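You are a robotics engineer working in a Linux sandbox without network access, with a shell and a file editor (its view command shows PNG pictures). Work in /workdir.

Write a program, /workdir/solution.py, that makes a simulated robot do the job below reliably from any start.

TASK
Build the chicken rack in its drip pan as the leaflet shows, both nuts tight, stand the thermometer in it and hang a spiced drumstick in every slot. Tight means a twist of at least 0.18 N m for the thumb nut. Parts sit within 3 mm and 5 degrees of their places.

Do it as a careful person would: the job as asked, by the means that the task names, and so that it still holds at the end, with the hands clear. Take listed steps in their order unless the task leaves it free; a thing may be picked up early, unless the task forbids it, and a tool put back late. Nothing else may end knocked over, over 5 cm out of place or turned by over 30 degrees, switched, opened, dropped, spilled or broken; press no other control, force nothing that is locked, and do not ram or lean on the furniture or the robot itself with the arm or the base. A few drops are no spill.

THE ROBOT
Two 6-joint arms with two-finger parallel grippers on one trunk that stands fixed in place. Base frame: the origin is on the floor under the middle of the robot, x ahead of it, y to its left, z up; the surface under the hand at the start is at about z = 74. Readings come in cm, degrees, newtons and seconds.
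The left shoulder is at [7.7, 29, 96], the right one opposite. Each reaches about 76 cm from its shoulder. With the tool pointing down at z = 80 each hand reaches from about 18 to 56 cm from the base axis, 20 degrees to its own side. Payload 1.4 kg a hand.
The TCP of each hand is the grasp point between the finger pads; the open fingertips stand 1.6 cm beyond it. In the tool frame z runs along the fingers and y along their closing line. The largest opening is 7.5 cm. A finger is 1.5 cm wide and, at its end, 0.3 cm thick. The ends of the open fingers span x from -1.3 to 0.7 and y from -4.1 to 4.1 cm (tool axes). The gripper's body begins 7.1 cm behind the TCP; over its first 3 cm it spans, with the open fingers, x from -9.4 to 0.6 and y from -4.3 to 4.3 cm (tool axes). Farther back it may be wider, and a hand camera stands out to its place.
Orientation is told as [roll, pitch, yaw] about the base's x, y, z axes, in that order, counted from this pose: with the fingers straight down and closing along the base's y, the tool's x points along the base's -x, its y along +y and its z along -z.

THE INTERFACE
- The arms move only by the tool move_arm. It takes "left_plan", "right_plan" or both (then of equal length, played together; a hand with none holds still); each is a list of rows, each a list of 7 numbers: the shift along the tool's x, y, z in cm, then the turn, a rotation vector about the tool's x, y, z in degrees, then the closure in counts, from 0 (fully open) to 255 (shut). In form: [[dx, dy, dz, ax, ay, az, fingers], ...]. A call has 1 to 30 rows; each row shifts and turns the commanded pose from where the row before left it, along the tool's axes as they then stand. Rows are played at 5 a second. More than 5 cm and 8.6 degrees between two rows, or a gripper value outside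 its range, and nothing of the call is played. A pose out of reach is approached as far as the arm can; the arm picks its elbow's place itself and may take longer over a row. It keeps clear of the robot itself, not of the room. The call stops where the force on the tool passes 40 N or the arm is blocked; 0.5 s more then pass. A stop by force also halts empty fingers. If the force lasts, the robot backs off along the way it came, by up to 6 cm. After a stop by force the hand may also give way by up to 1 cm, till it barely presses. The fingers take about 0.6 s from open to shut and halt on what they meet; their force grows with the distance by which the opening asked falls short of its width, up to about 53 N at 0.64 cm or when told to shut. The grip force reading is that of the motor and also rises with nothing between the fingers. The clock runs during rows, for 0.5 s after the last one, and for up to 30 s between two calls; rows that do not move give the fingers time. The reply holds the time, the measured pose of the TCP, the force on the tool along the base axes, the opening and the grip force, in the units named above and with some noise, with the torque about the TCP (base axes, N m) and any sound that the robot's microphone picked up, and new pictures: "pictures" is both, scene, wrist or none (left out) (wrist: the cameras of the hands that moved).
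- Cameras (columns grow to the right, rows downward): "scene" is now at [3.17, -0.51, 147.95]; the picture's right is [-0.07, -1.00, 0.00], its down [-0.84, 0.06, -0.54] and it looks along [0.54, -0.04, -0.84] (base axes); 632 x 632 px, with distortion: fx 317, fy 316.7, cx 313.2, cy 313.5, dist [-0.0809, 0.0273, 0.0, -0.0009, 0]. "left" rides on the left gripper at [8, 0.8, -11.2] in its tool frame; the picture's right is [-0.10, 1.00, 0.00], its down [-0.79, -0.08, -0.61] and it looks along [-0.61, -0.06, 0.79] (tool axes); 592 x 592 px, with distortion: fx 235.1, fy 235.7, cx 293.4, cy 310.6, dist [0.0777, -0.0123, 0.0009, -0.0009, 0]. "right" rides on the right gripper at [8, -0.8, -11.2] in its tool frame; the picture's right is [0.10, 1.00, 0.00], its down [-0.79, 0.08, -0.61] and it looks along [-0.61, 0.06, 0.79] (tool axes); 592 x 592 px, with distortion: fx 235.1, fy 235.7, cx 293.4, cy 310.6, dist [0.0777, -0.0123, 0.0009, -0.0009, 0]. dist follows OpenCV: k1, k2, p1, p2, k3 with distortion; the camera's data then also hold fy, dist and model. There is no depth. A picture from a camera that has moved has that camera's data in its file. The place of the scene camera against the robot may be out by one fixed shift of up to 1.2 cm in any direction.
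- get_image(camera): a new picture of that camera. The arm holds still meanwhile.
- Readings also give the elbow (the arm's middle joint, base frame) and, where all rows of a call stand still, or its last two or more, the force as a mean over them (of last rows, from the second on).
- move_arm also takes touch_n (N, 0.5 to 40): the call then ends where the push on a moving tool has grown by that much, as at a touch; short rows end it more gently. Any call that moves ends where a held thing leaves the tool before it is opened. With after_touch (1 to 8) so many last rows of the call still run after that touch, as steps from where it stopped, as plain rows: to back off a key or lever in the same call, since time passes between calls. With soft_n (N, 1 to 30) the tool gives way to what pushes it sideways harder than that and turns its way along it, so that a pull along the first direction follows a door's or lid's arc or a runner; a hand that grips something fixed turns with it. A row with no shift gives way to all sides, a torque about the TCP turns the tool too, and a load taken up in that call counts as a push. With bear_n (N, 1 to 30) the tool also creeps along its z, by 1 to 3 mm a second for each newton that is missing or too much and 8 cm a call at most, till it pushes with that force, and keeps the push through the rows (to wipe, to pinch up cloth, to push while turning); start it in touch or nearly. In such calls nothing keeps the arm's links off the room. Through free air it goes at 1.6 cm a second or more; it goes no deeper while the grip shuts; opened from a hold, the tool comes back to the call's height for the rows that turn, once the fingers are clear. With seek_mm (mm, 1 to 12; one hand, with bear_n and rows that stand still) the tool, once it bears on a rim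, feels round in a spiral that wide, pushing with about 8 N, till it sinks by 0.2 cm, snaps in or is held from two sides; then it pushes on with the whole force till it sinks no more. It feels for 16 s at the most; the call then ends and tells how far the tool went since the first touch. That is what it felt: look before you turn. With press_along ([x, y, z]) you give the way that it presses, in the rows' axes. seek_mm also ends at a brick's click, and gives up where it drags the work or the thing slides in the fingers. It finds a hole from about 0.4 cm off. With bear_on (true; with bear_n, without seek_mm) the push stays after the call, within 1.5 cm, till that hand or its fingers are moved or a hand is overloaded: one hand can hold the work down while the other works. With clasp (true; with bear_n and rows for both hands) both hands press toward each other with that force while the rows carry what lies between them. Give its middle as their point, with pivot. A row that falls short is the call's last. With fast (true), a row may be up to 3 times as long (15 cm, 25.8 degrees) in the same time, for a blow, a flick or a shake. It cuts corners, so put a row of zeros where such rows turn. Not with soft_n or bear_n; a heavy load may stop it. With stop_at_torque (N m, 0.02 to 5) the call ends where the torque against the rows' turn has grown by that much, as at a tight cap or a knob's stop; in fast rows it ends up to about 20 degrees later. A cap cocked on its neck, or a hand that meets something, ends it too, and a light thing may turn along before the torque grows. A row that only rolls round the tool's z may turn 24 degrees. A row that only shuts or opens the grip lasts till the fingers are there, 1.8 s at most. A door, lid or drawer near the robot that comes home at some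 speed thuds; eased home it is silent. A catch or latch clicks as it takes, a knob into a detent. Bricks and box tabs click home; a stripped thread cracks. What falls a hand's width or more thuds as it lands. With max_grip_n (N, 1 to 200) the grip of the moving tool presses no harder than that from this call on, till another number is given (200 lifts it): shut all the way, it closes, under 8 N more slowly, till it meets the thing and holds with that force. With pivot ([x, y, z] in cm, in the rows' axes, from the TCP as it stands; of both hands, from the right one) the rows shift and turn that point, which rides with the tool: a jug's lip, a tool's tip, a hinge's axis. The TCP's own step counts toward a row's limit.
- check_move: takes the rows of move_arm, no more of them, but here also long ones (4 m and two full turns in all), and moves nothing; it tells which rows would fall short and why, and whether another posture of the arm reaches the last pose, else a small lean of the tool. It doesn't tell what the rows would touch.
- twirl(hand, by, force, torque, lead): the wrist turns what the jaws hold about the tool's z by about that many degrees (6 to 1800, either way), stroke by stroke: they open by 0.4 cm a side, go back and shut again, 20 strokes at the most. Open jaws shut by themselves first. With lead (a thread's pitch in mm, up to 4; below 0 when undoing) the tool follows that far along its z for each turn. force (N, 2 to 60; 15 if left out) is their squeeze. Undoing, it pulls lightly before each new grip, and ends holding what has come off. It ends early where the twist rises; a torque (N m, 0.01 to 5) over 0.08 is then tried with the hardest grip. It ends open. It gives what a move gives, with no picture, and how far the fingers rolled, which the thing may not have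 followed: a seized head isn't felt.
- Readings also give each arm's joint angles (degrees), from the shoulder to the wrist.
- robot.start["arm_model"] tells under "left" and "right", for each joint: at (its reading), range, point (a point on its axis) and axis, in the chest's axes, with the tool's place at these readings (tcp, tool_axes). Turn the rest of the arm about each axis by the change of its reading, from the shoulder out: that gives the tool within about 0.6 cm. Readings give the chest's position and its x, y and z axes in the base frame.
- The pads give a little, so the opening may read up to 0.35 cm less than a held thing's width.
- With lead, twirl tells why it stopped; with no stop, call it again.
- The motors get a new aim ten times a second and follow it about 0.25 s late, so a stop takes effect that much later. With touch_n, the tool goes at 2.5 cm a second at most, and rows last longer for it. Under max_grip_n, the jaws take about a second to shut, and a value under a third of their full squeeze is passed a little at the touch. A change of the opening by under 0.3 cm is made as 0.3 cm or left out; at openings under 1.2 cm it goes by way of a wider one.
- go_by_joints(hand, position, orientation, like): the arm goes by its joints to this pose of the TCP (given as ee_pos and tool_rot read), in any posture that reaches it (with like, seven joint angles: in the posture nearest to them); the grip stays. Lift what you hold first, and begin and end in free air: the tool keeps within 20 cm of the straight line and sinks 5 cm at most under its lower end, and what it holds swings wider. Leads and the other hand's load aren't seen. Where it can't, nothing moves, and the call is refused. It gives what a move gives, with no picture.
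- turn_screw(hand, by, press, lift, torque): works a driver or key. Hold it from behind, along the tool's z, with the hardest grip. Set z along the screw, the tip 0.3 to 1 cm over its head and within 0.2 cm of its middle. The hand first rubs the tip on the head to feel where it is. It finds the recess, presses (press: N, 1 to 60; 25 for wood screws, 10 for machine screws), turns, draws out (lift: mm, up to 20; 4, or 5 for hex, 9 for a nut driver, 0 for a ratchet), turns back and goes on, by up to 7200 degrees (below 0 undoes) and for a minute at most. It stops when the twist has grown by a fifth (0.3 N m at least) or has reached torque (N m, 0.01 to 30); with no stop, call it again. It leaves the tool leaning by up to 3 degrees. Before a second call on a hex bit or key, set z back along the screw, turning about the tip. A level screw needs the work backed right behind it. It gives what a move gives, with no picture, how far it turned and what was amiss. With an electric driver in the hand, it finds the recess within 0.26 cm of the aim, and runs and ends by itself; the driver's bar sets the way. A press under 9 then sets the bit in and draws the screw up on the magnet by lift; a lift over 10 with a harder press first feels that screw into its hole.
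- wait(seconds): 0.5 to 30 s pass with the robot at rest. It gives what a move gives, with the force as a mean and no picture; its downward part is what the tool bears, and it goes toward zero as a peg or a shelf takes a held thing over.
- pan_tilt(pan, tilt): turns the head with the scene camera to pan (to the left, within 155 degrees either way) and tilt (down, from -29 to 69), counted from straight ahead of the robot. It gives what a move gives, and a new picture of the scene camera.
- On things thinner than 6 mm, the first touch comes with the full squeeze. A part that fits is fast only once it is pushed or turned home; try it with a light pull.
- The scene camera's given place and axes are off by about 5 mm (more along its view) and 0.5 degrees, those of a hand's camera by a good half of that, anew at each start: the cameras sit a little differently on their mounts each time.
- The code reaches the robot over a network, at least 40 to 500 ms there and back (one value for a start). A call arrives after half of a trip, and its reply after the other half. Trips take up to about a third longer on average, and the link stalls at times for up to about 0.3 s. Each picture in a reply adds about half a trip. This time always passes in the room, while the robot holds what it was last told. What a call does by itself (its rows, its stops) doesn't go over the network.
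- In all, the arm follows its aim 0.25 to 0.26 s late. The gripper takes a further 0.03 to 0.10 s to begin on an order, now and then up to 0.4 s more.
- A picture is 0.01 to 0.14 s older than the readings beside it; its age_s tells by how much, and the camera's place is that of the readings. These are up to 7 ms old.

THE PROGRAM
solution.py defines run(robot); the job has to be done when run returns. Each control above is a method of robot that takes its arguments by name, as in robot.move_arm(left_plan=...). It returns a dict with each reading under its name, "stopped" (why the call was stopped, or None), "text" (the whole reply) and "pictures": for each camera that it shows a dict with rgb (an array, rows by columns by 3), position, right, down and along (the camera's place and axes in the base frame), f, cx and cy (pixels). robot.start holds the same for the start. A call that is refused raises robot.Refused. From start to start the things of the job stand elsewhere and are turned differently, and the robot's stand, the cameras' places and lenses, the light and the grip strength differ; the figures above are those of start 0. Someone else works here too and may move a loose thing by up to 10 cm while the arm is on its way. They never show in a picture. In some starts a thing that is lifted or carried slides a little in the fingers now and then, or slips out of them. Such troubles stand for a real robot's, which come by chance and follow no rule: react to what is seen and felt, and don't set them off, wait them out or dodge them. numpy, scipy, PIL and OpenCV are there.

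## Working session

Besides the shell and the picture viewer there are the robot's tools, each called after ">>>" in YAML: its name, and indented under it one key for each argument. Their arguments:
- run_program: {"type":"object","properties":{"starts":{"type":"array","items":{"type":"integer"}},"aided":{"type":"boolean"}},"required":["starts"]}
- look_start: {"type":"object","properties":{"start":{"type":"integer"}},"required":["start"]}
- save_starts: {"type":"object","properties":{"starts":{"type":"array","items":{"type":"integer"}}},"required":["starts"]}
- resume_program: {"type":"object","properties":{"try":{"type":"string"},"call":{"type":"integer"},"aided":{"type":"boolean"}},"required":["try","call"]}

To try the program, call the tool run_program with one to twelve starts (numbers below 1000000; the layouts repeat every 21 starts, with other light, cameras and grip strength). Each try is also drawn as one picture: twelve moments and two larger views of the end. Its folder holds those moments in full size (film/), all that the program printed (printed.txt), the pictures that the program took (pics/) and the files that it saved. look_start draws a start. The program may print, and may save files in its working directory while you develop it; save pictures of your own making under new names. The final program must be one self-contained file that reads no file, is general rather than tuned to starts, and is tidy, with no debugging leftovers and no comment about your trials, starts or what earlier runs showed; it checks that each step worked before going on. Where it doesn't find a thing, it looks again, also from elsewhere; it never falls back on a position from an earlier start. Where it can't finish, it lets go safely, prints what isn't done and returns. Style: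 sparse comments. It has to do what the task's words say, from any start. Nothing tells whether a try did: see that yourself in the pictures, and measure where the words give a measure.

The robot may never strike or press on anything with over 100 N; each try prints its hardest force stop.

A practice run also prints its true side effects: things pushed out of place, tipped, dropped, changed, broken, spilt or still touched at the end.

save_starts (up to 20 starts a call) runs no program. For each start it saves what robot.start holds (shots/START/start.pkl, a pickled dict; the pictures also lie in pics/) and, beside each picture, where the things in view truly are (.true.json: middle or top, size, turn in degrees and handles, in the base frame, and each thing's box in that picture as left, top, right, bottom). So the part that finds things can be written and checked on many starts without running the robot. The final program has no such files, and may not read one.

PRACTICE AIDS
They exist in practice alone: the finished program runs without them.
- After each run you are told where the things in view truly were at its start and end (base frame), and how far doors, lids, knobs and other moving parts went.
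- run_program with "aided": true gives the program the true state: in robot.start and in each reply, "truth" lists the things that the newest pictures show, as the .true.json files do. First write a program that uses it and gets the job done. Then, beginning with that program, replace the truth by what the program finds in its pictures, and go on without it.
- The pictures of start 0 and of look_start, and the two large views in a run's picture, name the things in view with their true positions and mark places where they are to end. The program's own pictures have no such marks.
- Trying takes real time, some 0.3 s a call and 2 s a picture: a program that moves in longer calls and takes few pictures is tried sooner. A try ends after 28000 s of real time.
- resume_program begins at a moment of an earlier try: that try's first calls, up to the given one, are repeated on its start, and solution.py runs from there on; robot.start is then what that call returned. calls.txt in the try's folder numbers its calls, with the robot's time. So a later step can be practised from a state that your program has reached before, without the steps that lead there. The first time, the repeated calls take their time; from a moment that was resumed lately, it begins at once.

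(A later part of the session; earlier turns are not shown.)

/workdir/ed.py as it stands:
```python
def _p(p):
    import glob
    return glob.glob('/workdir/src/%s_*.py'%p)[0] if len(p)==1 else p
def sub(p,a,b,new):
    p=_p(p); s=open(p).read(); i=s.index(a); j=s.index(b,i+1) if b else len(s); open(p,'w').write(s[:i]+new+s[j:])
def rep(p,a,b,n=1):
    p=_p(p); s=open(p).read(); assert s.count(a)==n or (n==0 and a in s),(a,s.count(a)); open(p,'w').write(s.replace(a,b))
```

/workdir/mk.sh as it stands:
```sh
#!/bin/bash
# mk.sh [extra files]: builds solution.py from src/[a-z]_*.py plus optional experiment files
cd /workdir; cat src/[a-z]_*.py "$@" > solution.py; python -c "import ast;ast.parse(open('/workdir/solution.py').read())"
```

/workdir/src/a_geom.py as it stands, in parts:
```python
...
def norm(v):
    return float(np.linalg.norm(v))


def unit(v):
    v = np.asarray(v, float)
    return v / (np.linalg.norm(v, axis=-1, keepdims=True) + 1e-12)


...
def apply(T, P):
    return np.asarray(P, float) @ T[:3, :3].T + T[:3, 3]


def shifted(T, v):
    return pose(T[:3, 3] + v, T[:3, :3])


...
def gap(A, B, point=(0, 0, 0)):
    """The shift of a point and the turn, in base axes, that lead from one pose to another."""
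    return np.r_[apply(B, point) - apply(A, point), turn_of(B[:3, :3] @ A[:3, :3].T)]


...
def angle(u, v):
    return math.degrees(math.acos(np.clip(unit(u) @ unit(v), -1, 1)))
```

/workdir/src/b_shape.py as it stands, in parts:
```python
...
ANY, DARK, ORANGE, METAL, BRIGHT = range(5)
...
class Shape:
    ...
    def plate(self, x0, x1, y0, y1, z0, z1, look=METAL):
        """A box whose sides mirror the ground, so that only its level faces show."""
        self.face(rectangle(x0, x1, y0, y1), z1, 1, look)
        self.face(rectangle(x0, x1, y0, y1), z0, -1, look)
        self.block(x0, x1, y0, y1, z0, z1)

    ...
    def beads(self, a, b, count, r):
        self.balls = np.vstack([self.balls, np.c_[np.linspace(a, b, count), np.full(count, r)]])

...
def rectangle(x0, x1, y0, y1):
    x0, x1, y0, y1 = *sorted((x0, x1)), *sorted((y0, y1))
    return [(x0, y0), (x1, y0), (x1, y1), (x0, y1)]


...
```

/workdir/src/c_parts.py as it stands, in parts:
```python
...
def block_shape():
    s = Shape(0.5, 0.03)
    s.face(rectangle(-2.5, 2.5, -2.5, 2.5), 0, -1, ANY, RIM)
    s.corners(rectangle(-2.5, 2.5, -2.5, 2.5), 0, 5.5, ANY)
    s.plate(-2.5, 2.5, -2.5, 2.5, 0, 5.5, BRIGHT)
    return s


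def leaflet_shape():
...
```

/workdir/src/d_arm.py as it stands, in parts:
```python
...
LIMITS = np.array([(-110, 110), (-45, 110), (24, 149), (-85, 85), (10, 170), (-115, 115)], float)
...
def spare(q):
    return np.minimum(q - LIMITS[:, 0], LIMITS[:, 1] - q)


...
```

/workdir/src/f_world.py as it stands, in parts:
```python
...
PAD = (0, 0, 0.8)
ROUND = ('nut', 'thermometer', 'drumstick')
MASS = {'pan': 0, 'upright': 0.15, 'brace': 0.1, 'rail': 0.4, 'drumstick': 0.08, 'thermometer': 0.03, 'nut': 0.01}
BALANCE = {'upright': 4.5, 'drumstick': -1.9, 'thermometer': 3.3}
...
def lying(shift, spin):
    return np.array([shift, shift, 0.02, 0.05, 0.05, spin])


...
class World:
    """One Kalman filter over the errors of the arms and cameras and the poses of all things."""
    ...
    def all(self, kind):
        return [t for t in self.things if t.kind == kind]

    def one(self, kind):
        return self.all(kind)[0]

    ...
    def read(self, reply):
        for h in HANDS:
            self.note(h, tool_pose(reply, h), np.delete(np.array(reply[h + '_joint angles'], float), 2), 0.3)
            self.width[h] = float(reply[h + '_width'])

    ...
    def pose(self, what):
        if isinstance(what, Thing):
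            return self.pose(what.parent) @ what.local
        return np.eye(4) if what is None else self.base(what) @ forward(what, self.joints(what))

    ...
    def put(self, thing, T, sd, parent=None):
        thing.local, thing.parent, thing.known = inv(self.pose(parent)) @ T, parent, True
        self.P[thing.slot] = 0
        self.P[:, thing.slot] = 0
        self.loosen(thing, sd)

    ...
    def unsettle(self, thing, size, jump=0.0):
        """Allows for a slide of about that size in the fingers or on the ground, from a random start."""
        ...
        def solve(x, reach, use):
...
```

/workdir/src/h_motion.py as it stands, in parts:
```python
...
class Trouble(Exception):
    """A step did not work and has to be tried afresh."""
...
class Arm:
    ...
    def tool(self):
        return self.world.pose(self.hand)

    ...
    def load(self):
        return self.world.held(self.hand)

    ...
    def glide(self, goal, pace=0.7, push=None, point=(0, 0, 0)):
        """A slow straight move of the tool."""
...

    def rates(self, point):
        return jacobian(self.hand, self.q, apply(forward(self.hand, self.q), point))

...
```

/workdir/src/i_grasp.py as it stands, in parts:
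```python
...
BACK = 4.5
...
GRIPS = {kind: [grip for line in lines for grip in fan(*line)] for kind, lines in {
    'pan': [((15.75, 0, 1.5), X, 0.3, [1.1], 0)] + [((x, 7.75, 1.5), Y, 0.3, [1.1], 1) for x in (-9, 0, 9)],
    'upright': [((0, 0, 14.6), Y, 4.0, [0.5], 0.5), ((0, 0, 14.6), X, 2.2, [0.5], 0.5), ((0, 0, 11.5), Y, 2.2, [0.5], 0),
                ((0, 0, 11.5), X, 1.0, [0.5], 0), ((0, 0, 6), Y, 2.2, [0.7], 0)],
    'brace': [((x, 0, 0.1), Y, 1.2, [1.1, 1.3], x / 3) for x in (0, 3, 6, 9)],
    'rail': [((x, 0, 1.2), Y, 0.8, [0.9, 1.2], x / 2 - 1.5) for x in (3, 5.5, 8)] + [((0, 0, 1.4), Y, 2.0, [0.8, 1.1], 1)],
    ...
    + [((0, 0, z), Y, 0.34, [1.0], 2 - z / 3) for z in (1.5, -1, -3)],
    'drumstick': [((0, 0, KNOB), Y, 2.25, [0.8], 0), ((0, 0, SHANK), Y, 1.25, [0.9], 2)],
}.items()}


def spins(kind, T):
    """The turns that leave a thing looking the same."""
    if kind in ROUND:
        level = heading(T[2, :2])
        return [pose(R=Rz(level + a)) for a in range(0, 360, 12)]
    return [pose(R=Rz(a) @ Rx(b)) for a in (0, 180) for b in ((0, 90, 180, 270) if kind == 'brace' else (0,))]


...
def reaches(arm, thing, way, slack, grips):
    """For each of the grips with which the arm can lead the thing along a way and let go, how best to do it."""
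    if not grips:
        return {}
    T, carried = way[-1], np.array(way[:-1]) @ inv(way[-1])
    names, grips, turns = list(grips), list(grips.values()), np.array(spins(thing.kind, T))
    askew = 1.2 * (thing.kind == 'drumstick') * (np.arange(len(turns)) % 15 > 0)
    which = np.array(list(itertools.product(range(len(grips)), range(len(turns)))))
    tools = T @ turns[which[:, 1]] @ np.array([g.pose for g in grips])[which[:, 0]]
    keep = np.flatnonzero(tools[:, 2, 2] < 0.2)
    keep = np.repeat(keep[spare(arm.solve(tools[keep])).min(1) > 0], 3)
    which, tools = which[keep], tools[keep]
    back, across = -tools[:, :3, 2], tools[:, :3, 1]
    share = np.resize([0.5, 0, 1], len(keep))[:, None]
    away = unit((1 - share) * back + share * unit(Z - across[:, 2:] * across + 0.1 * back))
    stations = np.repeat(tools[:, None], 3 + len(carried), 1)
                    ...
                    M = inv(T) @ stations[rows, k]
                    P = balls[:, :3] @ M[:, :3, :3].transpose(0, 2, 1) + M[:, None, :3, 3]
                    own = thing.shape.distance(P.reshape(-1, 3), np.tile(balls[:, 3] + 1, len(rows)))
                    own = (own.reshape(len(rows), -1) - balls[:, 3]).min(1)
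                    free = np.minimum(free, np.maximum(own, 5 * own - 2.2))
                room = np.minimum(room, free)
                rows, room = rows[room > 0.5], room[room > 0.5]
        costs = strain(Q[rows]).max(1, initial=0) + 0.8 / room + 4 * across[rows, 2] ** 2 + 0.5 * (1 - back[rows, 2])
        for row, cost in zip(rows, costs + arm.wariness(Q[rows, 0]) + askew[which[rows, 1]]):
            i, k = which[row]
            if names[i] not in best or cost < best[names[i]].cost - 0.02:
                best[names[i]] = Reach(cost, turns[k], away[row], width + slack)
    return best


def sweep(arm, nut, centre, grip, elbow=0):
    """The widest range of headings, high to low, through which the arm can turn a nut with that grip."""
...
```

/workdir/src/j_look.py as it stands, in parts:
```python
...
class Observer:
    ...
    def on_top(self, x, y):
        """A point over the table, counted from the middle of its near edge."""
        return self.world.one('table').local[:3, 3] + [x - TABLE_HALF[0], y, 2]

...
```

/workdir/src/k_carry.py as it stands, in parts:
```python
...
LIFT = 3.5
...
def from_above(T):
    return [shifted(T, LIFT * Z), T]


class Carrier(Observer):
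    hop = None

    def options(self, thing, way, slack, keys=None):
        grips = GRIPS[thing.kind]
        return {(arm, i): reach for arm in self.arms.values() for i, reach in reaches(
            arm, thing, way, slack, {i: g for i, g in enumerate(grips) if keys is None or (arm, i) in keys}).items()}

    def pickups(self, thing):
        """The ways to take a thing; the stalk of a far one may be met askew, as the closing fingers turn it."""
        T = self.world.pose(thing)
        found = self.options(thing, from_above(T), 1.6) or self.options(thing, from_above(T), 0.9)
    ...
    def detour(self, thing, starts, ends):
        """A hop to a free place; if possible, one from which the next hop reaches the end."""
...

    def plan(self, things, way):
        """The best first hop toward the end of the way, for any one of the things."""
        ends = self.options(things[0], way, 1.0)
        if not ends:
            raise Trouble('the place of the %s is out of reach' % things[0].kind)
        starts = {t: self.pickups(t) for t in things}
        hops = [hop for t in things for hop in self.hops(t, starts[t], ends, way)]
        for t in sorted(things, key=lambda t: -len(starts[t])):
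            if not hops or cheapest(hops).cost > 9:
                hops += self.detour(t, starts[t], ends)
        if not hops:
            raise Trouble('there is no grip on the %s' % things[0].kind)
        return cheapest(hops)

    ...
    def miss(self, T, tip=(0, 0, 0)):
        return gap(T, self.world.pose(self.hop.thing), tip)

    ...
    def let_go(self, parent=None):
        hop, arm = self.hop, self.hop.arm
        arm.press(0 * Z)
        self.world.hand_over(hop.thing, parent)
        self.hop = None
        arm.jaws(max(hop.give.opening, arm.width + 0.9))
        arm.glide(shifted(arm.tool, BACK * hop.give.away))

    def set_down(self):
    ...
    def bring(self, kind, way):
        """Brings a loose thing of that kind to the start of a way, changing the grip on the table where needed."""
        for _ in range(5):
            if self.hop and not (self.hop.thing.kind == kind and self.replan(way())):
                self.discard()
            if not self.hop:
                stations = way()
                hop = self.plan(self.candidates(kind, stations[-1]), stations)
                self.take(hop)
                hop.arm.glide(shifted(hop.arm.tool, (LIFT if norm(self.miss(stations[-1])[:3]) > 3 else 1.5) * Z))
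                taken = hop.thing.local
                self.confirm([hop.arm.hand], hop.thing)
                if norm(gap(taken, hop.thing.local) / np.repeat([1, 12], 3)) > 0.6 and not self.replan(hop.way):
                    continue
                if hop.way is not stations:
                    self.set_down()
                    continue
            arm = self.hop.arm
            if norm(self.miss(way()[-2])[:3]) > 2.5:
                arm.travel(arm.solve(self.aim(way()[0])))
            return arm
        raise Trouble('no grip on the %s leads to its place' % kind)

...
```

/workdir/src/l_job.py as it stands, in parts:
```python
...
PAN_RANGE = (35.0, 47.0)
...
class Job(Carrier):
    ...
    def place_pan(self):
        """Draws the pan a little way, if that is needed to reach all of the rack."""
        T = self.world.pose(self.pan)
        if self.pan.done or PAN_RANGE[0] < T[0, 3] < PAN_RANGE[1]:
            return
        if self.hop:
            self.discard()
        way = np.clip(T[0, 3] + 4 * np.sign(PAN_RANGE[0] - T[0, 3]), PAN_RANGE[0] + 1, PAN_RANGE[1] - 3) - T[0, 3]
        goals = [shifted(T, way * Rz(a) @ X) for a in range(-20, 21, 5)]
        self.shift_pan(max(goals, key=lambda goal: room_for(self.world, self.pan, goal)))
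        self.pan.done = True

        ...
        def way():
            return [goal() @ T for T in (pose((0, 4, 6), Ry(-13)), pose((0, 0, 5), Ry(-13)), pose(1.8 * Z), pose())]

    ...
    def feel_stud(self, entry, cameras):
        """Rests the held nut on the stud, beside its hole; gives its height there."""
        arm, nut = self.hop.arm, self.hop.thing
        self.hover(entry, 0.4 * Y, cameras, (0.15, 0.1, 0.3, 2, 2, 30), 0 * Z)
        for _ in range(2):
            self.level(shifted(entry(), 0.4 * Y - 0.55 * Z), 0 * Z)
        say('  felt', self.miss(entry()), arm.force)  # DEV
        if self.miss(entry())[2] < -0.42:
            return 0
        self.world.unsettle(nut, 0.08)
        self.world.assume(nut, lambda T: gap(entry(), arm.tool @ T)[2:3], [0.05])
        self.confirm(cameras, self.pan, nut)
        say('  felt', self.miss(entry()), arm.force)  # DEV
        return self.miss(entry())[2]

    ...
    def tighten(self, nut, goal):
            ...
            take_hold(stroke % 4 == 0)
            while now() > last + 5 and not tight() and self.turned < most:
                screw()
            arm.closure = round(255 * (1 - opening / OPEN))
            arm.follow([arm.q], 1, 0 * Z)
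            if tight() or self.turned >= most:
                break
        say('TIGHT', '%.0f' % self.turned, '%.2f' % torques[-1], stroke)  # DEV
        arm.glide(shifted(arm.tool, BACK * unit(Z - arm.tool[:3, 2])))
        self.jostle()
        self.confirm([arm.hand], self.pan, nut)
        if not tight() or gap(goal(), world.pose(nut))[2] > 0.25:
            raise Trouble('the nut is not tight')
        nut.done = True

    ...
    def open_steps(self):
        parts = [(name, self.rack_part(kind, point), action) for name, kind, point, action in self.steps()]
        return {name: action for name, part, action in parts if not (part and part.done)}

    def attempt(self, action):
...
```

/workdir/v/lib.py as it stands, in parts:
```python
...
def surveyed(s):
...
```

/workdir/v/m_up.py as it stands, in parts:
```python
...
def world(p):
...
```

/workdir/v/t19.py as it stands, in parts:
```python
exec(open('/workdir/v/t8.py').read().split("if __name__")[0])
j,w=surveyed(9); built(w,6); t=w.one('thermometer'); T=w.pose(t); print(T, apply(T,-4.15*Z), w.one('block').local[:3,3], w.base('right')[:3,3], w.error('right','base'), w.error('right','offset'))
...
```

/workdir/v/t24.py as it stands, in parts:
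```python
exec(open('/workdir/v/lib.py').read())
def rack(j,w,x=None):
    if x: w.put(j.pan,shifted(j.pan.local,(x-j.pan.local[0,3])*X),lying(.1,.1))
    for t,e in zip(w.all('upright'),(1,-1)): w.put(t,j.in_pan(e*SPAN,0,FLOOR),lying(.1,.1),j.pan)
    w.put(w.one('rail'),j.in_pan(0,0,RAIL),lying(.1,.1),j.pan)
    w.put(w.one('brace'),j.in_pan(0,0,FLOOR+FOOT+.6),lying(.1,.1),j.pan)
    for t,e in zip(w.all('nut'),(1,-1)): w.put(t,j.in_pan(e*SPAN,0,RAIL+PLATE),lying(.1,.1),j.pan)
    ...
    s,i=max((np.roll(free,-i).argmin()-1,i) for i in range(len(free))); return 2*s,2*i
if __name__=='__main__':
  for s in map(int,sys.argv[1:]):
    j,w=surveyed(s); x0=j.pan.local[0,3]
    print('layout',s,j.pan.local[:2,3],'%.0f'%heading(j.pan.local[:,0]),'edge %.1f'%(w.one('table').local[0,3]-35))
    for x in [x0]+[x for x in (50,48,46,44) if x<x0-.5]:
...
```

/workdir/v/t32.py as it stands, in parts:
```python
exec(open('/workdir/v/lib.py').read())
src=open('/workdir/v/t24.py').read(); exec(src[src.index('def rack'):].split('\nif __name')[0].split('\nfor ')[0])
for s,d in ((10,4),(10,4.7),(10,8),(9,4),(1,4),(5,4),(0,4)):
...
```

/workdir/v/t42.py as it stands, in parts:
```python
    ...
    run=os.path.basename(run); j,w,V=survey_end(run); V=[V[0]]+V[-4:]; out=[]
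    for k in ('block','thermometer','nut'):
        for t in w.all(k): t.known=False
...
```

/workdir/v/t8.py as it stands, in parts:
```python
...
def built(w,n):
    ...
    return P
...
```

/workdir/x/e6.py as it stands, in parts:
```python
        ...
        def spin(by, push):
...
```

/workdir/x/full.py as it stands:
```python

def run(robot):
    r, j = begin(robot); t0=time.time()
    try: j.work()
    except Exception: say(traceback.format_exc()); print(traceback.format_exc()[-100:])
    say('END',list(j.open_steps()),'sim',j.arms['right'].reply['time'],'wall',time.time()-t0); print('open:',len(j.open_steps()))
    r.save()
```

```bash
cd /workdir && cat > v/t43.py <<'EOF'
exec(open('/workdir/v/lib.py').read())
src=open('/workdir/v/t24.py').read(); exec(src[src.index('def rack'):].split('\nif __name__')[0].split('\nfor ')[0])
for s in (9,10,1,5,17,0):
  for x in (44,46,47,48,49,50) if s in (9,10) else (44,):
    j,w=surveyed(s); rack(j,w,x); nut=max(w.all('nut'),key=lambda t:w.pose(t)[0,3]); c=w.pose(nut)[:3,3]; out=[]
    for elbow in (55,50,46):
        options=[(arm,grip.pose,*sweep(arm,nut,c,grip.pose,elbow)) for arm in j.arms.values() for grip in GRIPS['nut'] if grip.pose[2,2]<-0.25]
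        arm,grip,first,last=max(options,key=lambda o:min(o[2]-o[3],200)*(150-angle(o[1][:3,2],-Z)))
        out.append('%s %d tilt%d'%(arm.hand[0],first-last,angle(grip[:3,2],-Z)))
    print(s,x,'edge %.1f'%j.on_top(0,0)[0],c.round(1),out)
EOF
v/py v/t43.py; grep -h -A1 TURN runs/030_start*/dbg.txt | grep TURN | tr '\n' ';' | cut -c1-900
```

```text
9 44 edge 33.8 [57.4 -6.  89.5] ['r 76 tilt44', 'r 84 tilt44', 'r 92 tilt44']
9 46 edge 33.8 [59.4 -6.  89.5] ['r 56 tilt44', 'r 64 tilt44', 'r 72 tilt44']
9 47 edge 33.8 [60.4 -6.  89.5] ['r 40 tilt44', 'r 56 tilt44', 'r 64 tilt44']
9 48 edge 33.8 [61.4 -6.  89.5] ['r 44 tilt68', 'r 40 tilt44', 'r 48 tilt44']
9 49 edge 33.8 [62.4 -6.  89.5] ['r 40 tilt68', 'r 44 tilt68', 'r 36 tilt48']
9 50 edge 33.8 [63.4 -6.  89.5] ['r 36 tilt68', 'r 40 tilt68', 'r 40 tilt64']
10 44 edge 33.9 [57.4 -1.7 89.5] ['r 72 tilt44', 'r 80 tilt44', 'r 88 tilt44']
10 46 edge 33.9 [59.4 -1.7 89.5] ['r 48 tilt44', 'r 64 tilt44', 'r 72 tilt44']
10 47 edge 33.9 [60.4 -1.7 89.5] ['l 48 tilt68', 'r 48 tilt44', 'r 56 tilt44']
10 48 edge 33.9 [61.4 -1.7 89.5] ['l 44 tilt68', 'l 48 tilt68', 'r 44 tilt44']
10 49 edge 33.9 [62.4 -1.7 89.5] ['l 40 tilt68', 'l 44 tilt68', 'r 36 tilt48']
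10 50 edge 33.9 [63.4 -1.7 89.5] ['l 36 tilt68', 'l 40 tilt68', 'l 44 tilt68']
1 44 edge 28.5 [57.4 -4.6 89.5] ['r 84 tilt44', 'r 92 tilt44', 'r 96 tilt44']
5 44 edge 28.2 [57.4 -2.3 89.5] ['r 80 tilt44', 'r 88 tilt44', 'r 92 tilt44']
17 44 edge 27.8 [57.4 -4.4 89.5] ['r 76 tilt44', 'r 84 tilt44', 'r 88 tilt44']
0 44 edge 29.1 [57.4 -5.9 89.5] ['r 88 tilt44', 'r 96 tilt44', 'r 100 tilt44']
 251 TURN right 524 292 0.00011459665254114654; 383 TURN right 440 336 44.0000000001187; 245 TURN right 520 292 0.00011459665254114654; 371 TURN right 424 348 44.0000000001187; 251 TURN right 524 296 0.00011459665254114654; 390 TURN right 436 328 44.0000000001187; 287 TURN right 516 288 0.00011459665254114654; 435 TURN right 428 344 44.0000000001187; 275 TURN right 520 292 0.00011459665254114654; 409 TURN right 436 336 44.0000000001187; 389 TURN right 532 300 0.00011459665254114654; 255 TURN right 520 292 0.00011459665254114654; 383 TURN right 436 340 44.0000000001187; 309 TURN right 516 284 0.00011459665254114654; 446 TURN right 440 320 44.0000000001187; 251 TURN right 524 292 0.00011459665254114654; 386 TURN right 432 348 44.0000000001187; 275 TURN right 524 296 0.00011459665254114654; 402 TURN right 428 348 44.0000000001187; 242 TURN right 524 296 0.00011459665254114654; 371 TURN righ
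```

```bash
cd /workdir && python - <<'EOF'
exec(open('ed.py').read())
rep('l',"""        way = np.clip(T[0, 3] + 4 * np.sign(PAN_RANGE[0] - T[0, 3]), PAN_RANGE[0] + 1, PAN_RANGE[1] - 3) - T[0, 3]
""","""        way = max(np.clip(T[0, 3], PAN_RANGE[0] + 3, PAN_RANGE[1] - 3), self.on_top(12.5, 0)[0]) - T[0, 3]
""")
rep('l','"""Draws the pan a little way, if that is needed to reach all of the rack."""','"""Slides the pan along the table, if that is needed to reach all of the rack."""')
EOF
v/py v/t19.py; ls -d runs/*start9 runs/*start30 runs/*start18 runs/*start39 runs/*start60 2>/dev/null | tail -30 | tr '\n' ' '
```

```text
[[ -0.25   0.     0.97  76.85]
 [  0.97   0.     0.25 -47.65]
 [  0.     1.    -0.    75.8 ]
 [  0.     0.     0.     1.  ]] [ 72.84 -48.7   75.8 ] [ 65.22 -46.36  74.  ] [ 0.77 -0.54 -0.42] [-1.07 -0.54 -0.32  0.   -1.1  -0.  ] [-0.15  0.07 -0.61 -1.9  -1.05 -2.54]
81713
-0.03 [-25.  95.  29. -11.  58.  62.] 19.0 [ 0.94  0.15 -0.32] [0.26 0.31 0.91]
-0.07 [-17.  87.  28.  11.  83.  13.] 33.0 [ 0.82 -0.13 -0.56] [0.32 0.91 0.26]
-0.07 [-17.  86.  31.   8.  83.  14.] 32.0 [ 0.83 -0.12 -0.55] [0.32 0.91 0.28]
-0.14 [-25.  96.  28. -12.  57.  59.] 18.0 [ 0.94  0.16 -0.3 ] [0.22 0.36 0.91]
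-0.18 [-15.  86.  30.  10.  87.  -9.] 22.0 [ 0.81 -0.16 -0.56] [ 0.13  0.99 -0.09]
89537
0.17 [-15.  86.  28.  14.  87.  -5.] 25.0 [ 0.79 -0.15 -0.6 ] [ 0.17  0.98 -0.02]
0.12 [-25.  94.  26.   1.  59.  72.] 25.0 [ 0.89  0.15 -0.43] [0.42 0.09 0.9 ]
0.11 [-25.  92.  31.  -4.  59.  58.] 24.0 [ 0.91  0.14 -0.4 ] [0.33 0.34 0.88]
0.11 [-25.  92.  31.  -3.  60.  66.] 25.0 [ 0.9   0.14 -0.41] [0.38 0.21 0.9 ]
0.11 [-19.  86.  30.  11.  77.  20.] 32.0 [ 0.82 -0.05 -0.56] [0.33 0.85 0.41]
runs/026_start9 
```

>>> look_start:
  start: 9

```text
time: 0.0
left_ee_pos: [27.79, 43.95, 96.95]
left_tool_rot: [0.0, 1.3, 0.6]
left_force: [0.1, 0.4, -1.1]
left_ft_torque: [-0.02, 0.0, -0.04]
left_width: 7.49
left_grasp_force: 0.0
left_joint angles: [-27.8, 6.4, 0.0, 100.4, 74.3, 90.6, -27.2]
left_elbow: [10.38, 32.28, 122.19]
right_ee_pos: [24.46, -48.39, 99.47]
right_tool_rot: [-0.5, 0.2, -0.6]
right_force: [-1.2, 0.2, -0.3]
right_ft_torque: [0.04, 0.0, 0.02]
right_width: 7.49
right_grasp_force: 0.0
right_joint angles: [-38.5, 4.6, 0.0, 96.5, 78.8, 90.6, -38.0]
right_elbow: [9.19, -32.6, 122.3]
chest position: [-0.01, -0.01, 95.98]
chest axes: [[1.0, -0.0002, 0.0], [0.0002, 1.0, 0.0], [0.0, 0.0, 1.0]]
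head pan, tilt: [-9.2, 53.2]
pictures: runs/032_start9/pics/000_scene.png, runs/032_start9/pics/000_right.png, runs/032_start9/pics/000_left.png
```

View /workdir/runs/032_start9/pics/000_scene.png

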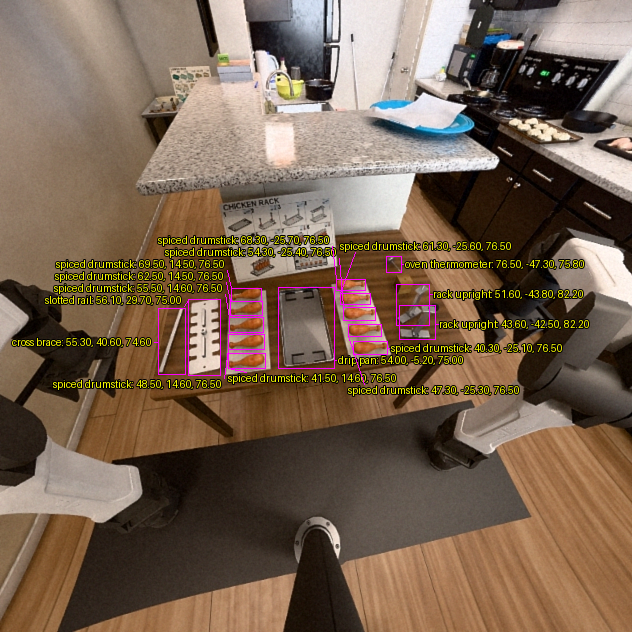

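```bash
cd /workdir && cat src/d_arm.py | sed -n 60,117p; python -c "
import json,glob
for f in glob.glob('shots/9/*.true.json')+glob.glob('shots/9/pics/*.true.json'):
    for t in json.load(open(f)):
        if t['name'] not in('spiced drumstick',): print(f[-20:],{k:v for k,v in t.items() if k!='box'})
" | cut -c1-200 | head -14
```

```text
def weight_torque(hand, q):
    """What the arm's own weight does to each joint, in N m."""
    T, points, axes = chain(hand, q)
    masses = [(1, 1.4, (points[1] + points[2]) / 2), (2, 0.9, (points[2] + points[3]) / 2), (3, 0.45, points[4]),
              (4, 0.4, points[4]), (5, 0.6, apply(T, [-4.3, 0, -9]))]
    torque = np.zeros(6)
    for last, mass, at in masses:
        arm = at - points[:last + 1]
        torque[:last + 1] += 0.0981 * mass * (arm[:, 0] * axes[:last + 1, 1] - arm[:, 1] * axes[:last + 1, 0])
    return torque


def force_torque(hand, q, force, point):
    """What a force on a point of the tool does to each joint."""
    return 0.573 * force @ jacobian(hand, q, apply(forward(hand, q), point))[:3]


@functools.lru_cache(maxsize=None)
def gripper_shape(width):
    s = Shape(0.25)
    for a in (1, -1):
        def at(x, y, z):
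            return np.array([x, a * (y + width / 2), z])
        s.edge(at(0.567, 0.277, TIP), at(0.615, 0.736, -1.12), a * Y, X, DARK, FACE)
        s.edge(at(0.615, 0.736, -1.12), at(0.648, 2.32, -5), a * Y, X, DARK, FACE)
        s.edge(at(-0.6, -0.03, TIP), at(-5.23, 0.22, -3.72), -a * Y, X, DARK, FACE)
        s.edge(at(0.567, -0.03, TIP), at(0.567, 0.277, TIP), Z, X, DARK, FACE)
        s.solid([at(x, y, TIP) for x in (-0.6, 0.57) for y in (0, 0.28)]
                + [at(x, y, -6) for x in (-7.4, 0.65) for y in (0.3, 2.8)])
        for x, y, z, r in [(0.35, 0.15, 1.35, 0.25), (-0.45, 0.15, 1.35, 0.25), (0.3, 0.25, 0.5, 0.3),
                           (-1.2, 0.25, 0.5, 0.3), (0.25, 0.35, -0.5, 0.35), (-2, 0.35, -0.5, 0.4),
                           (0.1, 0.6, -1.7, 0.5), (-3, 0.6, -1.8, 0.55), (-1.4, 0.6, -1.8, 0.55),
                           (-0.2, 1, -3.2, 0.8), (-4, 1, -3.3, 0.9), (-0.6, 1.5, -5.2, 1.3), (-3, 1.5, -5.2, 1.3),
                           (-5.6, 1.5, -5.2, 1.3), (-8, 1.4, -6.8, 1.4)]:
            s.beads(at(x, y, z), at(x, y, z), 1, r - 0.35 * (z > -2))
    half = max(4.3, width / 2 + 2.8)
    s.block(-9.4, 0.65, -half, half, -7.2, -5.4)
    s.block(-9.4, 0.4, -4.5, 4.5, -8.7, -7.1)
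    s.solid([p + [-4.4, 0, z] for p in 3.1 * circle(10) for z in (-8.5, -20)])
    for x in (-1, -4.4, -7.8):
        s.beads((x, -3, -7.3), (x, 3, -7.3), 3, 1.7)
    s.beads((-4.4, 0, -11), (-4.4, 0, -17), 3, 3.3)
    s.beads((0, 0, -12.1), (6, 0, -12.1), 4, 1.1)
    s.beads((8.7, 0, -12.1), (8.7, 0, -12.1), 1, 2.2)
    return s


ARM_RADII = np.array([4, 4, 4, 4.5, 6.5, 7.5, 6.5, 5.5, 4.5, 4.3, 4, 3.5])


def arm_balls(hand, points, axes):
    t = np.array([[0.2], [0.4], [0.6], [0.8], [1.0]])
    _, top, elbow, wrist, fork, _ = np.split(points, 6, -2)
    out = SIDE[hand] * axes[..., 4:5, :]
    return np.concatenate([top + t * (elbow - top), elbow + t * (wrist - elbow), fork + 5.5 * out,
                           (wrist + fork) / 2 + 3 * out], -2)
Traceback (most recent call last):
  File "<string>", line 5, in <module>
    if t['name'] not in('spiced drumstick',): print(f[-20:],{k:v for k,v in t.items() if k!='box'})
       ~^^^^^^^^
TypeError: string indices must be integers, not 'str'
```

```bash
cd /workdir && cat > v/t44.py <<'EOF'
exec(open('/workdir/v/t8.py').read().split("if __name__")[0])
print(LIMITS.T)
for s in (9,10,5,1):
  j,w=surveyed(s); built(w,6); t=w.one('thermometer'); T=w.pose(t); b=w.one('block'); w.put(b,pose(j.on_top(31.5,-38.5)-2*Z),lying(.1,.1))
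  for known in (True,False):
    b.known=known; P=j.pickups(t); print(s,T[:2,3],known,len(P))
    for (arm,i),r in sorted(P.items(),key=lambda kv:kv[1].cost+GRIPS['thermometer'][kv[0][1]].cost)[:3]:
        g=GRIPS['thermometer'][i]; U=T@r.spin@g.pose; print('  %.1f'%r.cost,g.width,apply(g.pose,PAD),arm.solve(U).round(),U[:3,2],U[:3,1],'skew %.0f'%angle(r.spin[:3,2],Z))
EOF
v/py v/t44.py
```

```text
[[-110.  -45.   24.  -85.   10. -115.]
 [ 110.  110.  149.   85.  170.  115.]]
9 [ 76.85 -47.65] True 0
9 [ 76.85 -47.65] False 3
  3.8 0.34 [-0.14  0.   -3.14] [ -9.  82.  48. -10. 101. -52.] [ 0.83 -0.32 -0.46] [-0.17  0.65 -0.74] skew 0
  6.0 0.34 [-0.14  0.   -1.14] [ -7.  91.  36. -15. 107. -61.] [ 0.85 -0.4  -0.35] [-0.13  0.48 -0.87] skew 0
  5.8 0.34 [-0.16  0.   -3.12] [ -6.  89.  37.  -9. 115. -59.] [ 0.77 -0.5  -0.39] [-0.13  0.48 -0.87] skew 0
10 [ 75.56 -35.28] True 9
  3.0 0.34 [-0.16  0.   -3.12] [ -0.  73.  52.   8. 111.  69.] [ 0.68 -0.37 -0.64] [0.73 0.34 0.59] skew 0
  4.2 0.34 [ 0.19  0.   -1.05] [  -2.   72.   62.   -3.   84. -107.] [ 0.76  0.08 -0.65] [-0.61 -0.28 -0.74] skew 0
  3.9 0.34 [ 0.19  0.   -3.05] [   1.   75.   48.   19.   89. -109.] [ 0.62  0.02 -0.78] [-0.73 -0.34 -0.59] skew 0
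10 [ 75.56 -35.28] False 26
  3.5 0.34 [-0.17  0.    1.4 ] [-8. 76. 52. -3. 94. 69.] [ 0.79 -0.19 -0.58] [0.61 0.28 0.74] skew 0
  3.5 0.34 [-0.16  0.    1.38] [ -5.  75.  57.  -9. 104.  70.] [ 0.79 -0.31 -0.53] [0.61 0.28 0.74] skew 0
  3.4 0.34 [-0.16  0.   -1.12] [ -2.  76.  46.  11. 110.  67.] [ 0.68 -0.37 -0.64] [0.73 0.34 0.59] skew 0
5 [ 68.79 -44.52] True 23
  1.5 1.2 [ 1.39 -0.08  3.55] [ -4.  73.  48.  16. 122.  29.] [ 0.55 -0.57 -0.62] [ 0.72  0.7  -0.  ] skew 0
  1.6 1.2 [ 1.33 -0.19  3.55] [ -4.  74.  45.  17. 122.  29.] [ 0.55 -0.57 -0.62] [ 0.72  0.7  -0.  ] skew 0
  1.9 1.2 [1.4  0.04 3.55] [ -3.  73.  49.  15. 122.  30.] [ 0.55 -0.57 -0.62] [ 0.72  0.7  -0.  ] skew 0
5 [ 68.79 -44.52] False 52
  1.6 0.34 [-0.16  0.    1.38] [-14.  69.  56.  16.  69. -59.] [ 0.66  0.2  -0.72] [-0.64  0.66 -0.41] skew 0
  1.6 0.34 [-0.14  0.    1.36] [-17.  68.  62.   7.  60. -59.] [ 0.71  0.3  -0.63] [-0.64  0.66 -0.41] skew 0
  1.5 1.2 [ 1.39 -0.08  3.55] [ -4.  73.  48.  16. 122.  29.] [ 0.55 -0.57 -0.62] [ 0.72  0.7  -0.  ] skew 0
1 [ 51.35 -48.09] True 85
  0.7 3.6 [0.   0.   3.55] [-22.  56.  73.  30.  92.   5.] [ 0.33 -0.17 -0.93] [ 0.46  0.89 -0.  ] skew 0
  0.7 3.6 [0.   0.   3.55] [-21.  50.  87.  14.  93.   5.] [ 0.45 -0.23 -0.87] [ 0.46  0.89 -0.  ] skew 0
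  0.8 3.6 [0.   0.   3.55] [-21.  46.  98.  -1.  94.   5.] [ 0.55 -0.28 -0.79] [ 0.46  0.89 -0.  ] skew 0
1 [ 51.35 -48.09] False 85
  0.6 3.6 [0.   0.   3.55] [-22.  64.  54.  48.  92.   5.] [ 0.22 -0.11 -0.97] [ 0.46  0.89 -0.  ] skew 0
  0.7 3.6 [0.   0.   3.55] [-22.  56.  73.  30.  92.   5.] [ 0.33 -0.17 -0.93] [ 0.46  0.89 -0.  ] skew 0
  0.7 3.6 [0.   0.   3.55] [-21.  50.  87.  14.  93.   5.] [ 0.45 -0.23 -0.87] [ 0.46  0.89 -0.  ] skew 0
```

```bash
cd /workdir; cat runs/030_start{13,15,16,17,22,25,32,35,6}/dbg.txt | grep -o " bl[0-9]" | sort | uniq -c | tr '\n' ' '; sed -n 1,105p src/b_shape.py
```

```text
      2  bl0       1  bl1       9  bl2      12  bl3      17  bl4      25  bl5      53  bl6      78  bl7     121  bl8     342  bl9 
# ---------------------------------------------------------------- shapes

ANY, DARK, ORANGE, METAL, BRIGHT = range(5)
RIM, FACE = range(2)


class Shape:
    """Edges that show in a picture, convex solids that hide them or can be hit, and balls that can hit."""

    def __init__(self, step=0.4, rough=0.015):
        self.step = step
        self.rough = rough
        self.edges = np.zeros((0, 14))
        self.smooth = np.zeros((0, 6))
        self.solids = []
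        self.balls = np.zeros((0, 4))
        self.extent, self.low, self.high = 0.0, np.zeros(3), np.zeros(3)

    def solid(self, points):
        points = np.asarray(points, float)
        planes = np.unique(ConvexHull(points).equations.round(5), axis=0)
        middle = (points.min(0) + points.max(0)) / 2
        self.solids.append((planes, middle, np.linalg.norm(points - middle, axis=1).max(), points))
        self.extent = max(self.extent, np.linalg.norm(points, axis=1).max())
        self.low, self.high = np.minimum(self.low, points.min(0)), np.maximum(self.high, points.max(0))

    def edge(self, a, b, n1, n2, look, shows):
        """An edge between two faces; it shows on the RIM of the body, or when the second FACE does."""
        a, b = np.asarray(a, float), np.asarray(b, float)
        n = max(1, round(norm(b - a) / self.step))
        t = (np.arange(n)[:, None] + 0.5) / n
        rest = np.r_[(b - a) / n, n1, n2, look, shows]
        self.edges = np.vstack([self.edges, np.c_[a + t * (b - a), np.tile(rest, (n, 1))]])

    def face(self, outline, z, up, look, shows=FACE):
        """A level face whose outline runs anticlockwise."""
        P = np.c_[np.asarray(outline, float), np.full(len(outline), z)]
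        for a, b in zip(P, np.roll(P, -1, 0)):
            self.edge(a, b, unit(np.cross(b - a, Z)), up * Z, look, shows)

    def corners(self, outline, z0, z1, look):
        P = np.c_[np.asarray(outline, float), np.zeros(len(outline))]
        N = unit(np.cross(np.roll(P, -1, 0) - P, Z))
        for i, p in enumerate(P):
            self.edge(p + z0 * Z, p + z1 * Z, N[i - 1], N[i], look, RIM)

    def block(self, x0, x1, y0, y1, z0, z1):
        self.solid([(x, y, z) for x in (x0, x1) for y in (y0, y1) for z in (z0, z1)])

    def plate(self, x0, x1, y0, y1, z0, z1, look=METAL):
        """A box whose sides mirror the ground, so that only its level faces show."""
        self.face(rectangle(x0, x1, y0, y1), z1, 1, look)
        self.face(rectangle(x0, x1, y0, y1), z0, -1, look)
        self.block(x0, x1, y0, y1, z0, z1)

    def box(self, x0, x1, y0, y1, z0, z1, look):
        self.face(rectangle(x0, x1, y0, y1), z1, 1, look, RIM)
        self.face(rectangle(x0, x1, y0, y1), z0, -1, look, RIM)
        self.corners(rectangle(x0, x1, y0, y1), z0, z1, look)
        self.block(x0, x1, y0, y1, z0, z1)

    def ring(self, x, r, z, out, up, look, shows=FACE):
        n = max(14, round(6.3 * r / self.step))
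        u = circle(n)
        rest = np.tile(np.r_[up * Z, look, shows], (n, 1))
        self.edges = np.vstack([self.edges, np.c_[x * X + r * u + z * Z, np.cross(Z, u) * 6.3 * r / n, out * u, rest]])

    def lathe(self, profile, look):
        """A smooth surface about the z axis, from (radius, z) pairs with z rising."""
        p = np.asarray(profile, float)
        d = np.diff(p, axis=0)
        rows = np.c_[(p[1:] + p[:-1]) / 2, unit(d)[:, ::-1] * [1, -1], np.hypot(*d.T), np.full(len(d), look)]
        self.smooth = np.vstack([self.smooth, rows])

    def round_solid(self, profile, sides=12):
        self.solid(np.vstack([r * circle(sides) + z * Z for r, z in profile]))

    def cylinder(self, r, z0, z1, look, shows=FACE):
        self.ring(0, r, z1, 1, 1, look, shows)
        self.ring(0, r, z0, 1, -1, look, shows)
        self.lathe([(r, z) for z in np.linspace(z0, z1, 2 + round((z1 - z0) / 0.3))], look)
        self.round_solid([(r, z0), (r, z1)])

    def beads(self, a, b, count, r):
        self.balls = np.vstack([self.balls, np.c_[np.linspace(a, b, count), np.full(count, r)]])

    def outline(self, eye):
        """Edge points that face the eye: place, piece of edge, outward direction, look."""
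        E = self.edges
        ray = unit(eye - E[:, :3])
        a, b = (ray * E[:, 6:9]).sum(1), (ray * E[:, 9:12]).sum(1)
        rim = a * b < 0
        keep = np.where(E[:, 13] == FACE, b > 0.04, rim)
        rows = [np.c_[E[:, :6], E[:, 6:9] + rim[:, None] * E[:, 9:12], E[:, 12]][keep]]
        r, z, nr, nz, length, look = self.smooth.T
        c = (nr * r + nz * (z - eye[2])) / (nr * math.hypot(eye[0], eye[1]) + 1e-9)
        for sign in (1, -1) if len(r) else ():
            t = math.atan2(eye[1], eye[0]) + sign * np.arccos(np.clip(c, -1, 1))
            u = np.c_[np.cos(t), np.sin(t), 0 * t]
            P = r[:, None] * u + np.outer(z, Z)
            N = nr[:, None] * u + np.outer(nz, Z)
            rows.append(np.c_[P, unit(np.cross(N, eye - P)) * length[:, None], N, look][abs(c) < 1])
        return np.vstack(rows)
```

```bash
cd /workdir && mkdir -p old/r30 && cp src/* old/r30/ && python - <<'EOF'
exec(open('ed.py').read())
# retreats that stop at the reach
rep('h',"""    def rates(self, point):""",'''    def shift(self, way):
        """Moves the tool straight, as far along the way as the arm reaches."""
        goals = np.array([shifted(self.tool, t * way) for t in np.linspace(1, 0.2, 9)])
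        self.glide(goals[np.argmax(np.minimum(spare(self.solve(goals)).min(1), -3))])

    def rates(self, point):''')
rep('k',"arm.glide(shifted(arm.tool, BACK * hop.give.away))","arm.shift(BACK * hop.give.away)")
rep('k',"hop.arm.glide(shifted(hop.arm.tool, (LIFT if norm(self.miss(stations[-1])[:3]) > 3 else 1.5) * Z))","hop.arm.shift((LIFT if norm(self.miss(stations[-1])[:3]) > 3 else 1.5) * Z)")
rep('l',"arm.glide(shifted(arm.tool, BACK * unit(Z - arm.tool[:3, 2])))","arm.shift(BACK * unit(Z - arm.tool[:3, 2]))")
# spin preference off
rep('i',"    askew = 1.2 * (thing.kind == 'drumstick') * (np.arange(len(turns)) % 15 > 0)\n","")
rep('i'," + askew[which[rows, 1]]","")
# stud not felt
rep('l',"""        if self.miss(entry())[2] < -0.42:
            return 0
""","""        if self.miss(entry())[2] < -0.42:
            self.world.unsettle(nut, 0.3)
            raise Trouble('the nut does not meet its stud')
""")
# the block
rep('c',"""    s.plate(-2.5, 2.5, -2.5, 2.5, 0, 5.5, BRIGHT)
""","""    s.plate(-2.5, 2.5, -2.5, 2.5, 0, 5.5, BRIGHT)
    for x, y in rectangle(-1.7, 1.7, -1.7, 1.7):
        s.beads((x, y, 1), (x, y, 4.5), 2, 1)
""")
rep('f',"'thermometer': 0.03, 'nut': 0.01}","'thermometer': 0.03, 'nut': 0.01,\n        'block': 0.08}")
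rep('i',"""SHANK), Y, 1.25, [0.9], 2)],
""","""SHANK), Y, 1.25, [0.9], 2)],
    'block': [((0, 0, 4), closing, 5.0, [0.7], 0) for closing in (X, Y, -X, -Y)],
""")
rep('i',"""    if kind in ROUND:
        level""","""    if kind == 'block':
        return [pose()]
    if kind in ROUND:
        level""")
rep('i','"""The turns that leave a thing looking the same."""','"""The turns that make no difference to a thing."""')
rep('k',"""        if not hops:
            raise Trouble('there is no grip on the %s' % things[0].kind)
""","""        hops = hops or self.make_way(things[0])
        if not hops:
            raise Trouble('there is no grip on the %s' % things[0].kind)
""")
rep('k',"""    def plan(self, things, way):""",'''    def make_way(self, thing):
        """Hops that set the block aside for a while, if it is the block that keeps the hand from a thing."""
        block = self.world.one('block')
        if thing is block or not block.known:
            return []
        block.known = False
        hindered = bool(self.pickups(thing))
        block.known = True
        if not hindered:
            return []
        if self.home is None:
            self.home = self.world.pose(block)
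        starts, T = self.pickups(block), self.world.pose(thing)
        return [hop._replace(cost=hop.cost - min(norm(gap(T, hop.way[-1])[:3]), 32) / 3)
                for hop in self.detour(block, starts, starts)]

    def put_back(self):
        self.bring('block', lambda: from_above(self.home))
        self.set_down()
        if norm(gap(self.home, self.world.pose(self.world.one('block'))) / np.repeat([2, 15], 3)) > 1:
            raise Trouble('the block is not back in its place')
        self.home = None

    def plan(self, things, way):''')
rep('k',"""    hop = None

    def options""","""    hop = home = None

    def options""")
rep('l',"""        return {name: action for name, part, action in parts if not (part and part.done)}
""","""        steps = {name: action for name, part, action in parts if not (part and part.done)}
        if self.home is not None and 'the thermometer' not in steps:
            return {'putting back the block': self.put_back, **steps}
        return steps
""")
EOF
cat v/fake.py; cat src/a_geom.py
```

```text
# kinematic stand-in for the robot, to catch coding errors
import sys,pickle,importlib.util,numpy as np,time,glob
from scipy.spatial.transform import Rotation as Rot
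import os; os.makedirs('/tmp/fake',exist_ok=True); os.chdir('/tmp/fake')
sp=importlib.util.spec_from_file_location('s','/workdir/solution.py'); S=importlib.util.module_from_spec(sp); sys.modules['s']=S; sp.loader.exec_module(S)
class Fake:
    class Refused(Exception): pass
    def __init__(s,start):
        s.start=start; s.r=dict(start); w=S.World(start); s.T=dict(w.told); s.C=dict(w.told); s.mount=w.mount; s.n=0; s.rows=0; s.k=0; s.r['time']=0
    def move_arm(s,**kw):
        s.n+=1; stop=None
        for h in S.HANDS:
            for row in kw.get(h+'_plan',[]):
                assert max(S.norm(row[:3])/5,S.norm(row[3:6])/8.6)<=(3 if kw.get('fast') else 1); s.rows+=1
                s.C[h]=s.C[h]@S.twist(np.array(row[:6])); s.T[h]=s.C[h]; s.r[h+'_width']=7.5*(1-row[6]/255) if row[6]<255 else S.HOP.grip.width if hasattr(S,'HOP') else 2.7
            T=s.T[h]; s.r[h+'_ee_pos']=T[:3,3]; s.r[h+'_tool_rot']=Rot.from_matrix(T[:3,:3]@S.DOWN).as_euler('xyz',degrees=True); s.r[h+'_joint angles']=np.insert(S.inverse(h,T),2,0)
        for h in S.HANDS: s.r[h+'_ft_torque']=[0,0,max(0,S.JOB.turned-2150)*.01 if hasattr(S,'JOB') else 0]
        if np.random.rand()<BAD: stop='random stop'
        s.r['time']=round(s.n*.8+s.rows*.2)
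        return {**s.r,'pictures':{},'stopped':stop,'text':'time'}
    def go_by_joints(s,**k): return {**s.r,'pictures':{},'stopped':None,'text':'time'}
    def pan_tilt(s,**k): return s.get_image('scene')
    def get_image(s,camera):
        p=dict(s.start['pictures'][camera])
        if camera!='scene': C=s.T[camera]@s.mount[camera]; p.update(position=C[:3,3],right=C[:3,0],down=C[:3,1],along=C[:3,2])
        return {'pictures':{camera:p}}
if __name__=='__main__':
    BAD=float(sys.argv[2]) if len(sys.argv)>2 else 0
    f=Fake(pickle.load(open('/workdir/shots/%s/start.pkl'%sys.argv[1],'rb'))); t=time.time()
    S.World.match=S.World.see=lambda w,v,*a,**k:{t:1. for t in w.things}
    take=S.Carrier.take; fo=S.Arm.follow; S.force_torque=lambda *a:np.zeros(6)
    def fo2(a,*x,**k): a.drag[:]=0; fo(a,*x,**k)
    S.Arm.follow=fo2
    def take2(s,hop,*a,**k): S.HOP=hop; S.JOB=s; return take(s,hop,*a,**k)
    S.Carrier.take=take2
    D=pickle.load(open(sorted(glob.glob(f'/workdir/runs/026_start{sys.argv[1]}/ck*.pkl'))[0],'rb'))['things']
    S.find=lambda w,V,thing,*a,**k:[(1,w.pose(thing))] if a[2:] else [(1,d['local']) for d in D if d['kind']==thing.kind]
    S.run(f); print(f.n,f.rows,time.time()-t)
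import collections
import contextlib
import copy
import functools
import itertools
import math

import cv2
import numpy as np
from scipy.linalg import block_diag
from scipy.spatial import ConvexHull
from scipy.spatial.distance import cdist

TABLE = 74.0
HANDS = ('left', 'right')
SIDE = {'left': 1, 'right': -1}
X, Y, Z = np.eye(3)
DOWN = np.diag([-1.0, 1.0, -1.0])


# ---------------------------------------------------------------- geometry (cm, degrees)

def norm(v):
    return float(np.linalg.norm(v))


def unit(v):
    v = np.asarray(v, float)
    return v / (np.linalg.norm(v, axis=-1, keepdims=True) + 1e-12)


def rotation(k, a):
    i, j, a = (k + 1) % 3, (k + 2) % 3, np.radians(a)
    R = np.zeros(np.shape(a) + (3, 3))
    R[..., k, k] = 1
    R[..., i, i] = R[..., j, j] = np.cos(a)
    R[..., j, i] = np.sin(a)
    R[..., i, j] = -R[..., j, i]
    return R


Rx, Ry, Rz = (functools.partial(rotation, k) for k in range(3))


def turn(v):
    return cv2.Rodrigues(np.radians(np.asarray(v, float)))[0]


def turn_of(R):
    return np.degrees(cv2.Rodrigues(np.ascontiguousarray(R[:3, :3]))[0].ravel())


def pose(p=(0, 0, 0), R=None):
    T = np.eye(4)
    T[:3, 3] = p
    if R is not None:
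        T[:3, :3] = R
    return T


def inv(T):
    return pose(-T[:3, :3].T @ T[:3, 3], T[:3, :3].T)


def apply(T, P):
    return np.asarray(P, float) @ T[:3, :3].T + T[:3, 3]


def shifted(T, v):
    return pose(T[:3, 3] + v, T[:3, :3])


def between(A, B, t):
    return pose(A[:3, 3] + t * (B[:3, 3] - A[:3, 3]), turn(t * turn_of(B[:3, :3] @ A[:3, :3].T)) @ A[:3, :3])


def gap(A, B, point=(0, 0, 0)):
    """The shift of a point and the turn, in base axes, that lead from one pose to another."""
    return np.r_[apply(B, point) - apply(A, point), turn_of(B[:3, :3] @ A[:3, :3].T)]


def heading(v):
    return math.degrees(math.atan2(v[1], v[0]))


def wrap(a, period=360.0):
    return (a + period / 2) % period - period / 2


def angle(u, v):
    return math.degrees(math.acos(np.clip(unit(u) @ unit(v), -1, 1)))
```

```bash
cd /workdir && python - <<'EOF'
exec(open('ed.py').read())
rep('v/fake.py',"S.World.match=S.World.see=lambda w,v,*a,**k:{t:1. for t in w.things}","S.World.match=S.World.see=lambda w,v,*a,**k:{t:np.array([9.,9.]) for t in w.things}")
EOF
./mk.sh x/dev.py x/full.py; timeout 560 python v/fake.py 9; grep -E "STEP|PLAN|DETOUR|TROUBLE|END|Error|File" /tmp/fake/dbg.txt | cut -c1-175 | sed -n 12,60p
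```

```text
open: 13
180 1771 12.27415680885315
 214 STEP the near nut 362 352
 223 TROUBLE the nut does not meet its stud ['fit_nut2324', 'feel_stud2307']
 225 STEP the near nut 385 364
 234 TROUBLE the nut does not meet its stud ['fit_nut2324', 'feel_stud2307']
 237 STEP the near nut 413 411
 246 TROUBLE the nut does not meet its stud ['fit_nut2324', 'feel_stud2307']
 248 STEP the near nut 435 416
 256 TROUBLE the nut does not meet its stud ['fit_nut2324', 'feel_stud2307']
 258 STEP the near nut 453 441
 266 TROUBLE the nut does not meet its stud ['fit_nut2324', 'feel_stud2307']
 280 END ['the near nut', 'the far nut', 'the thermometer', 'drumstick 1', 'drumstick 2', 'drumstick 3', 'drumstick 4', 'drumstick 5', 'drumstick 6', 'drumstick 7', 'drumstick
```

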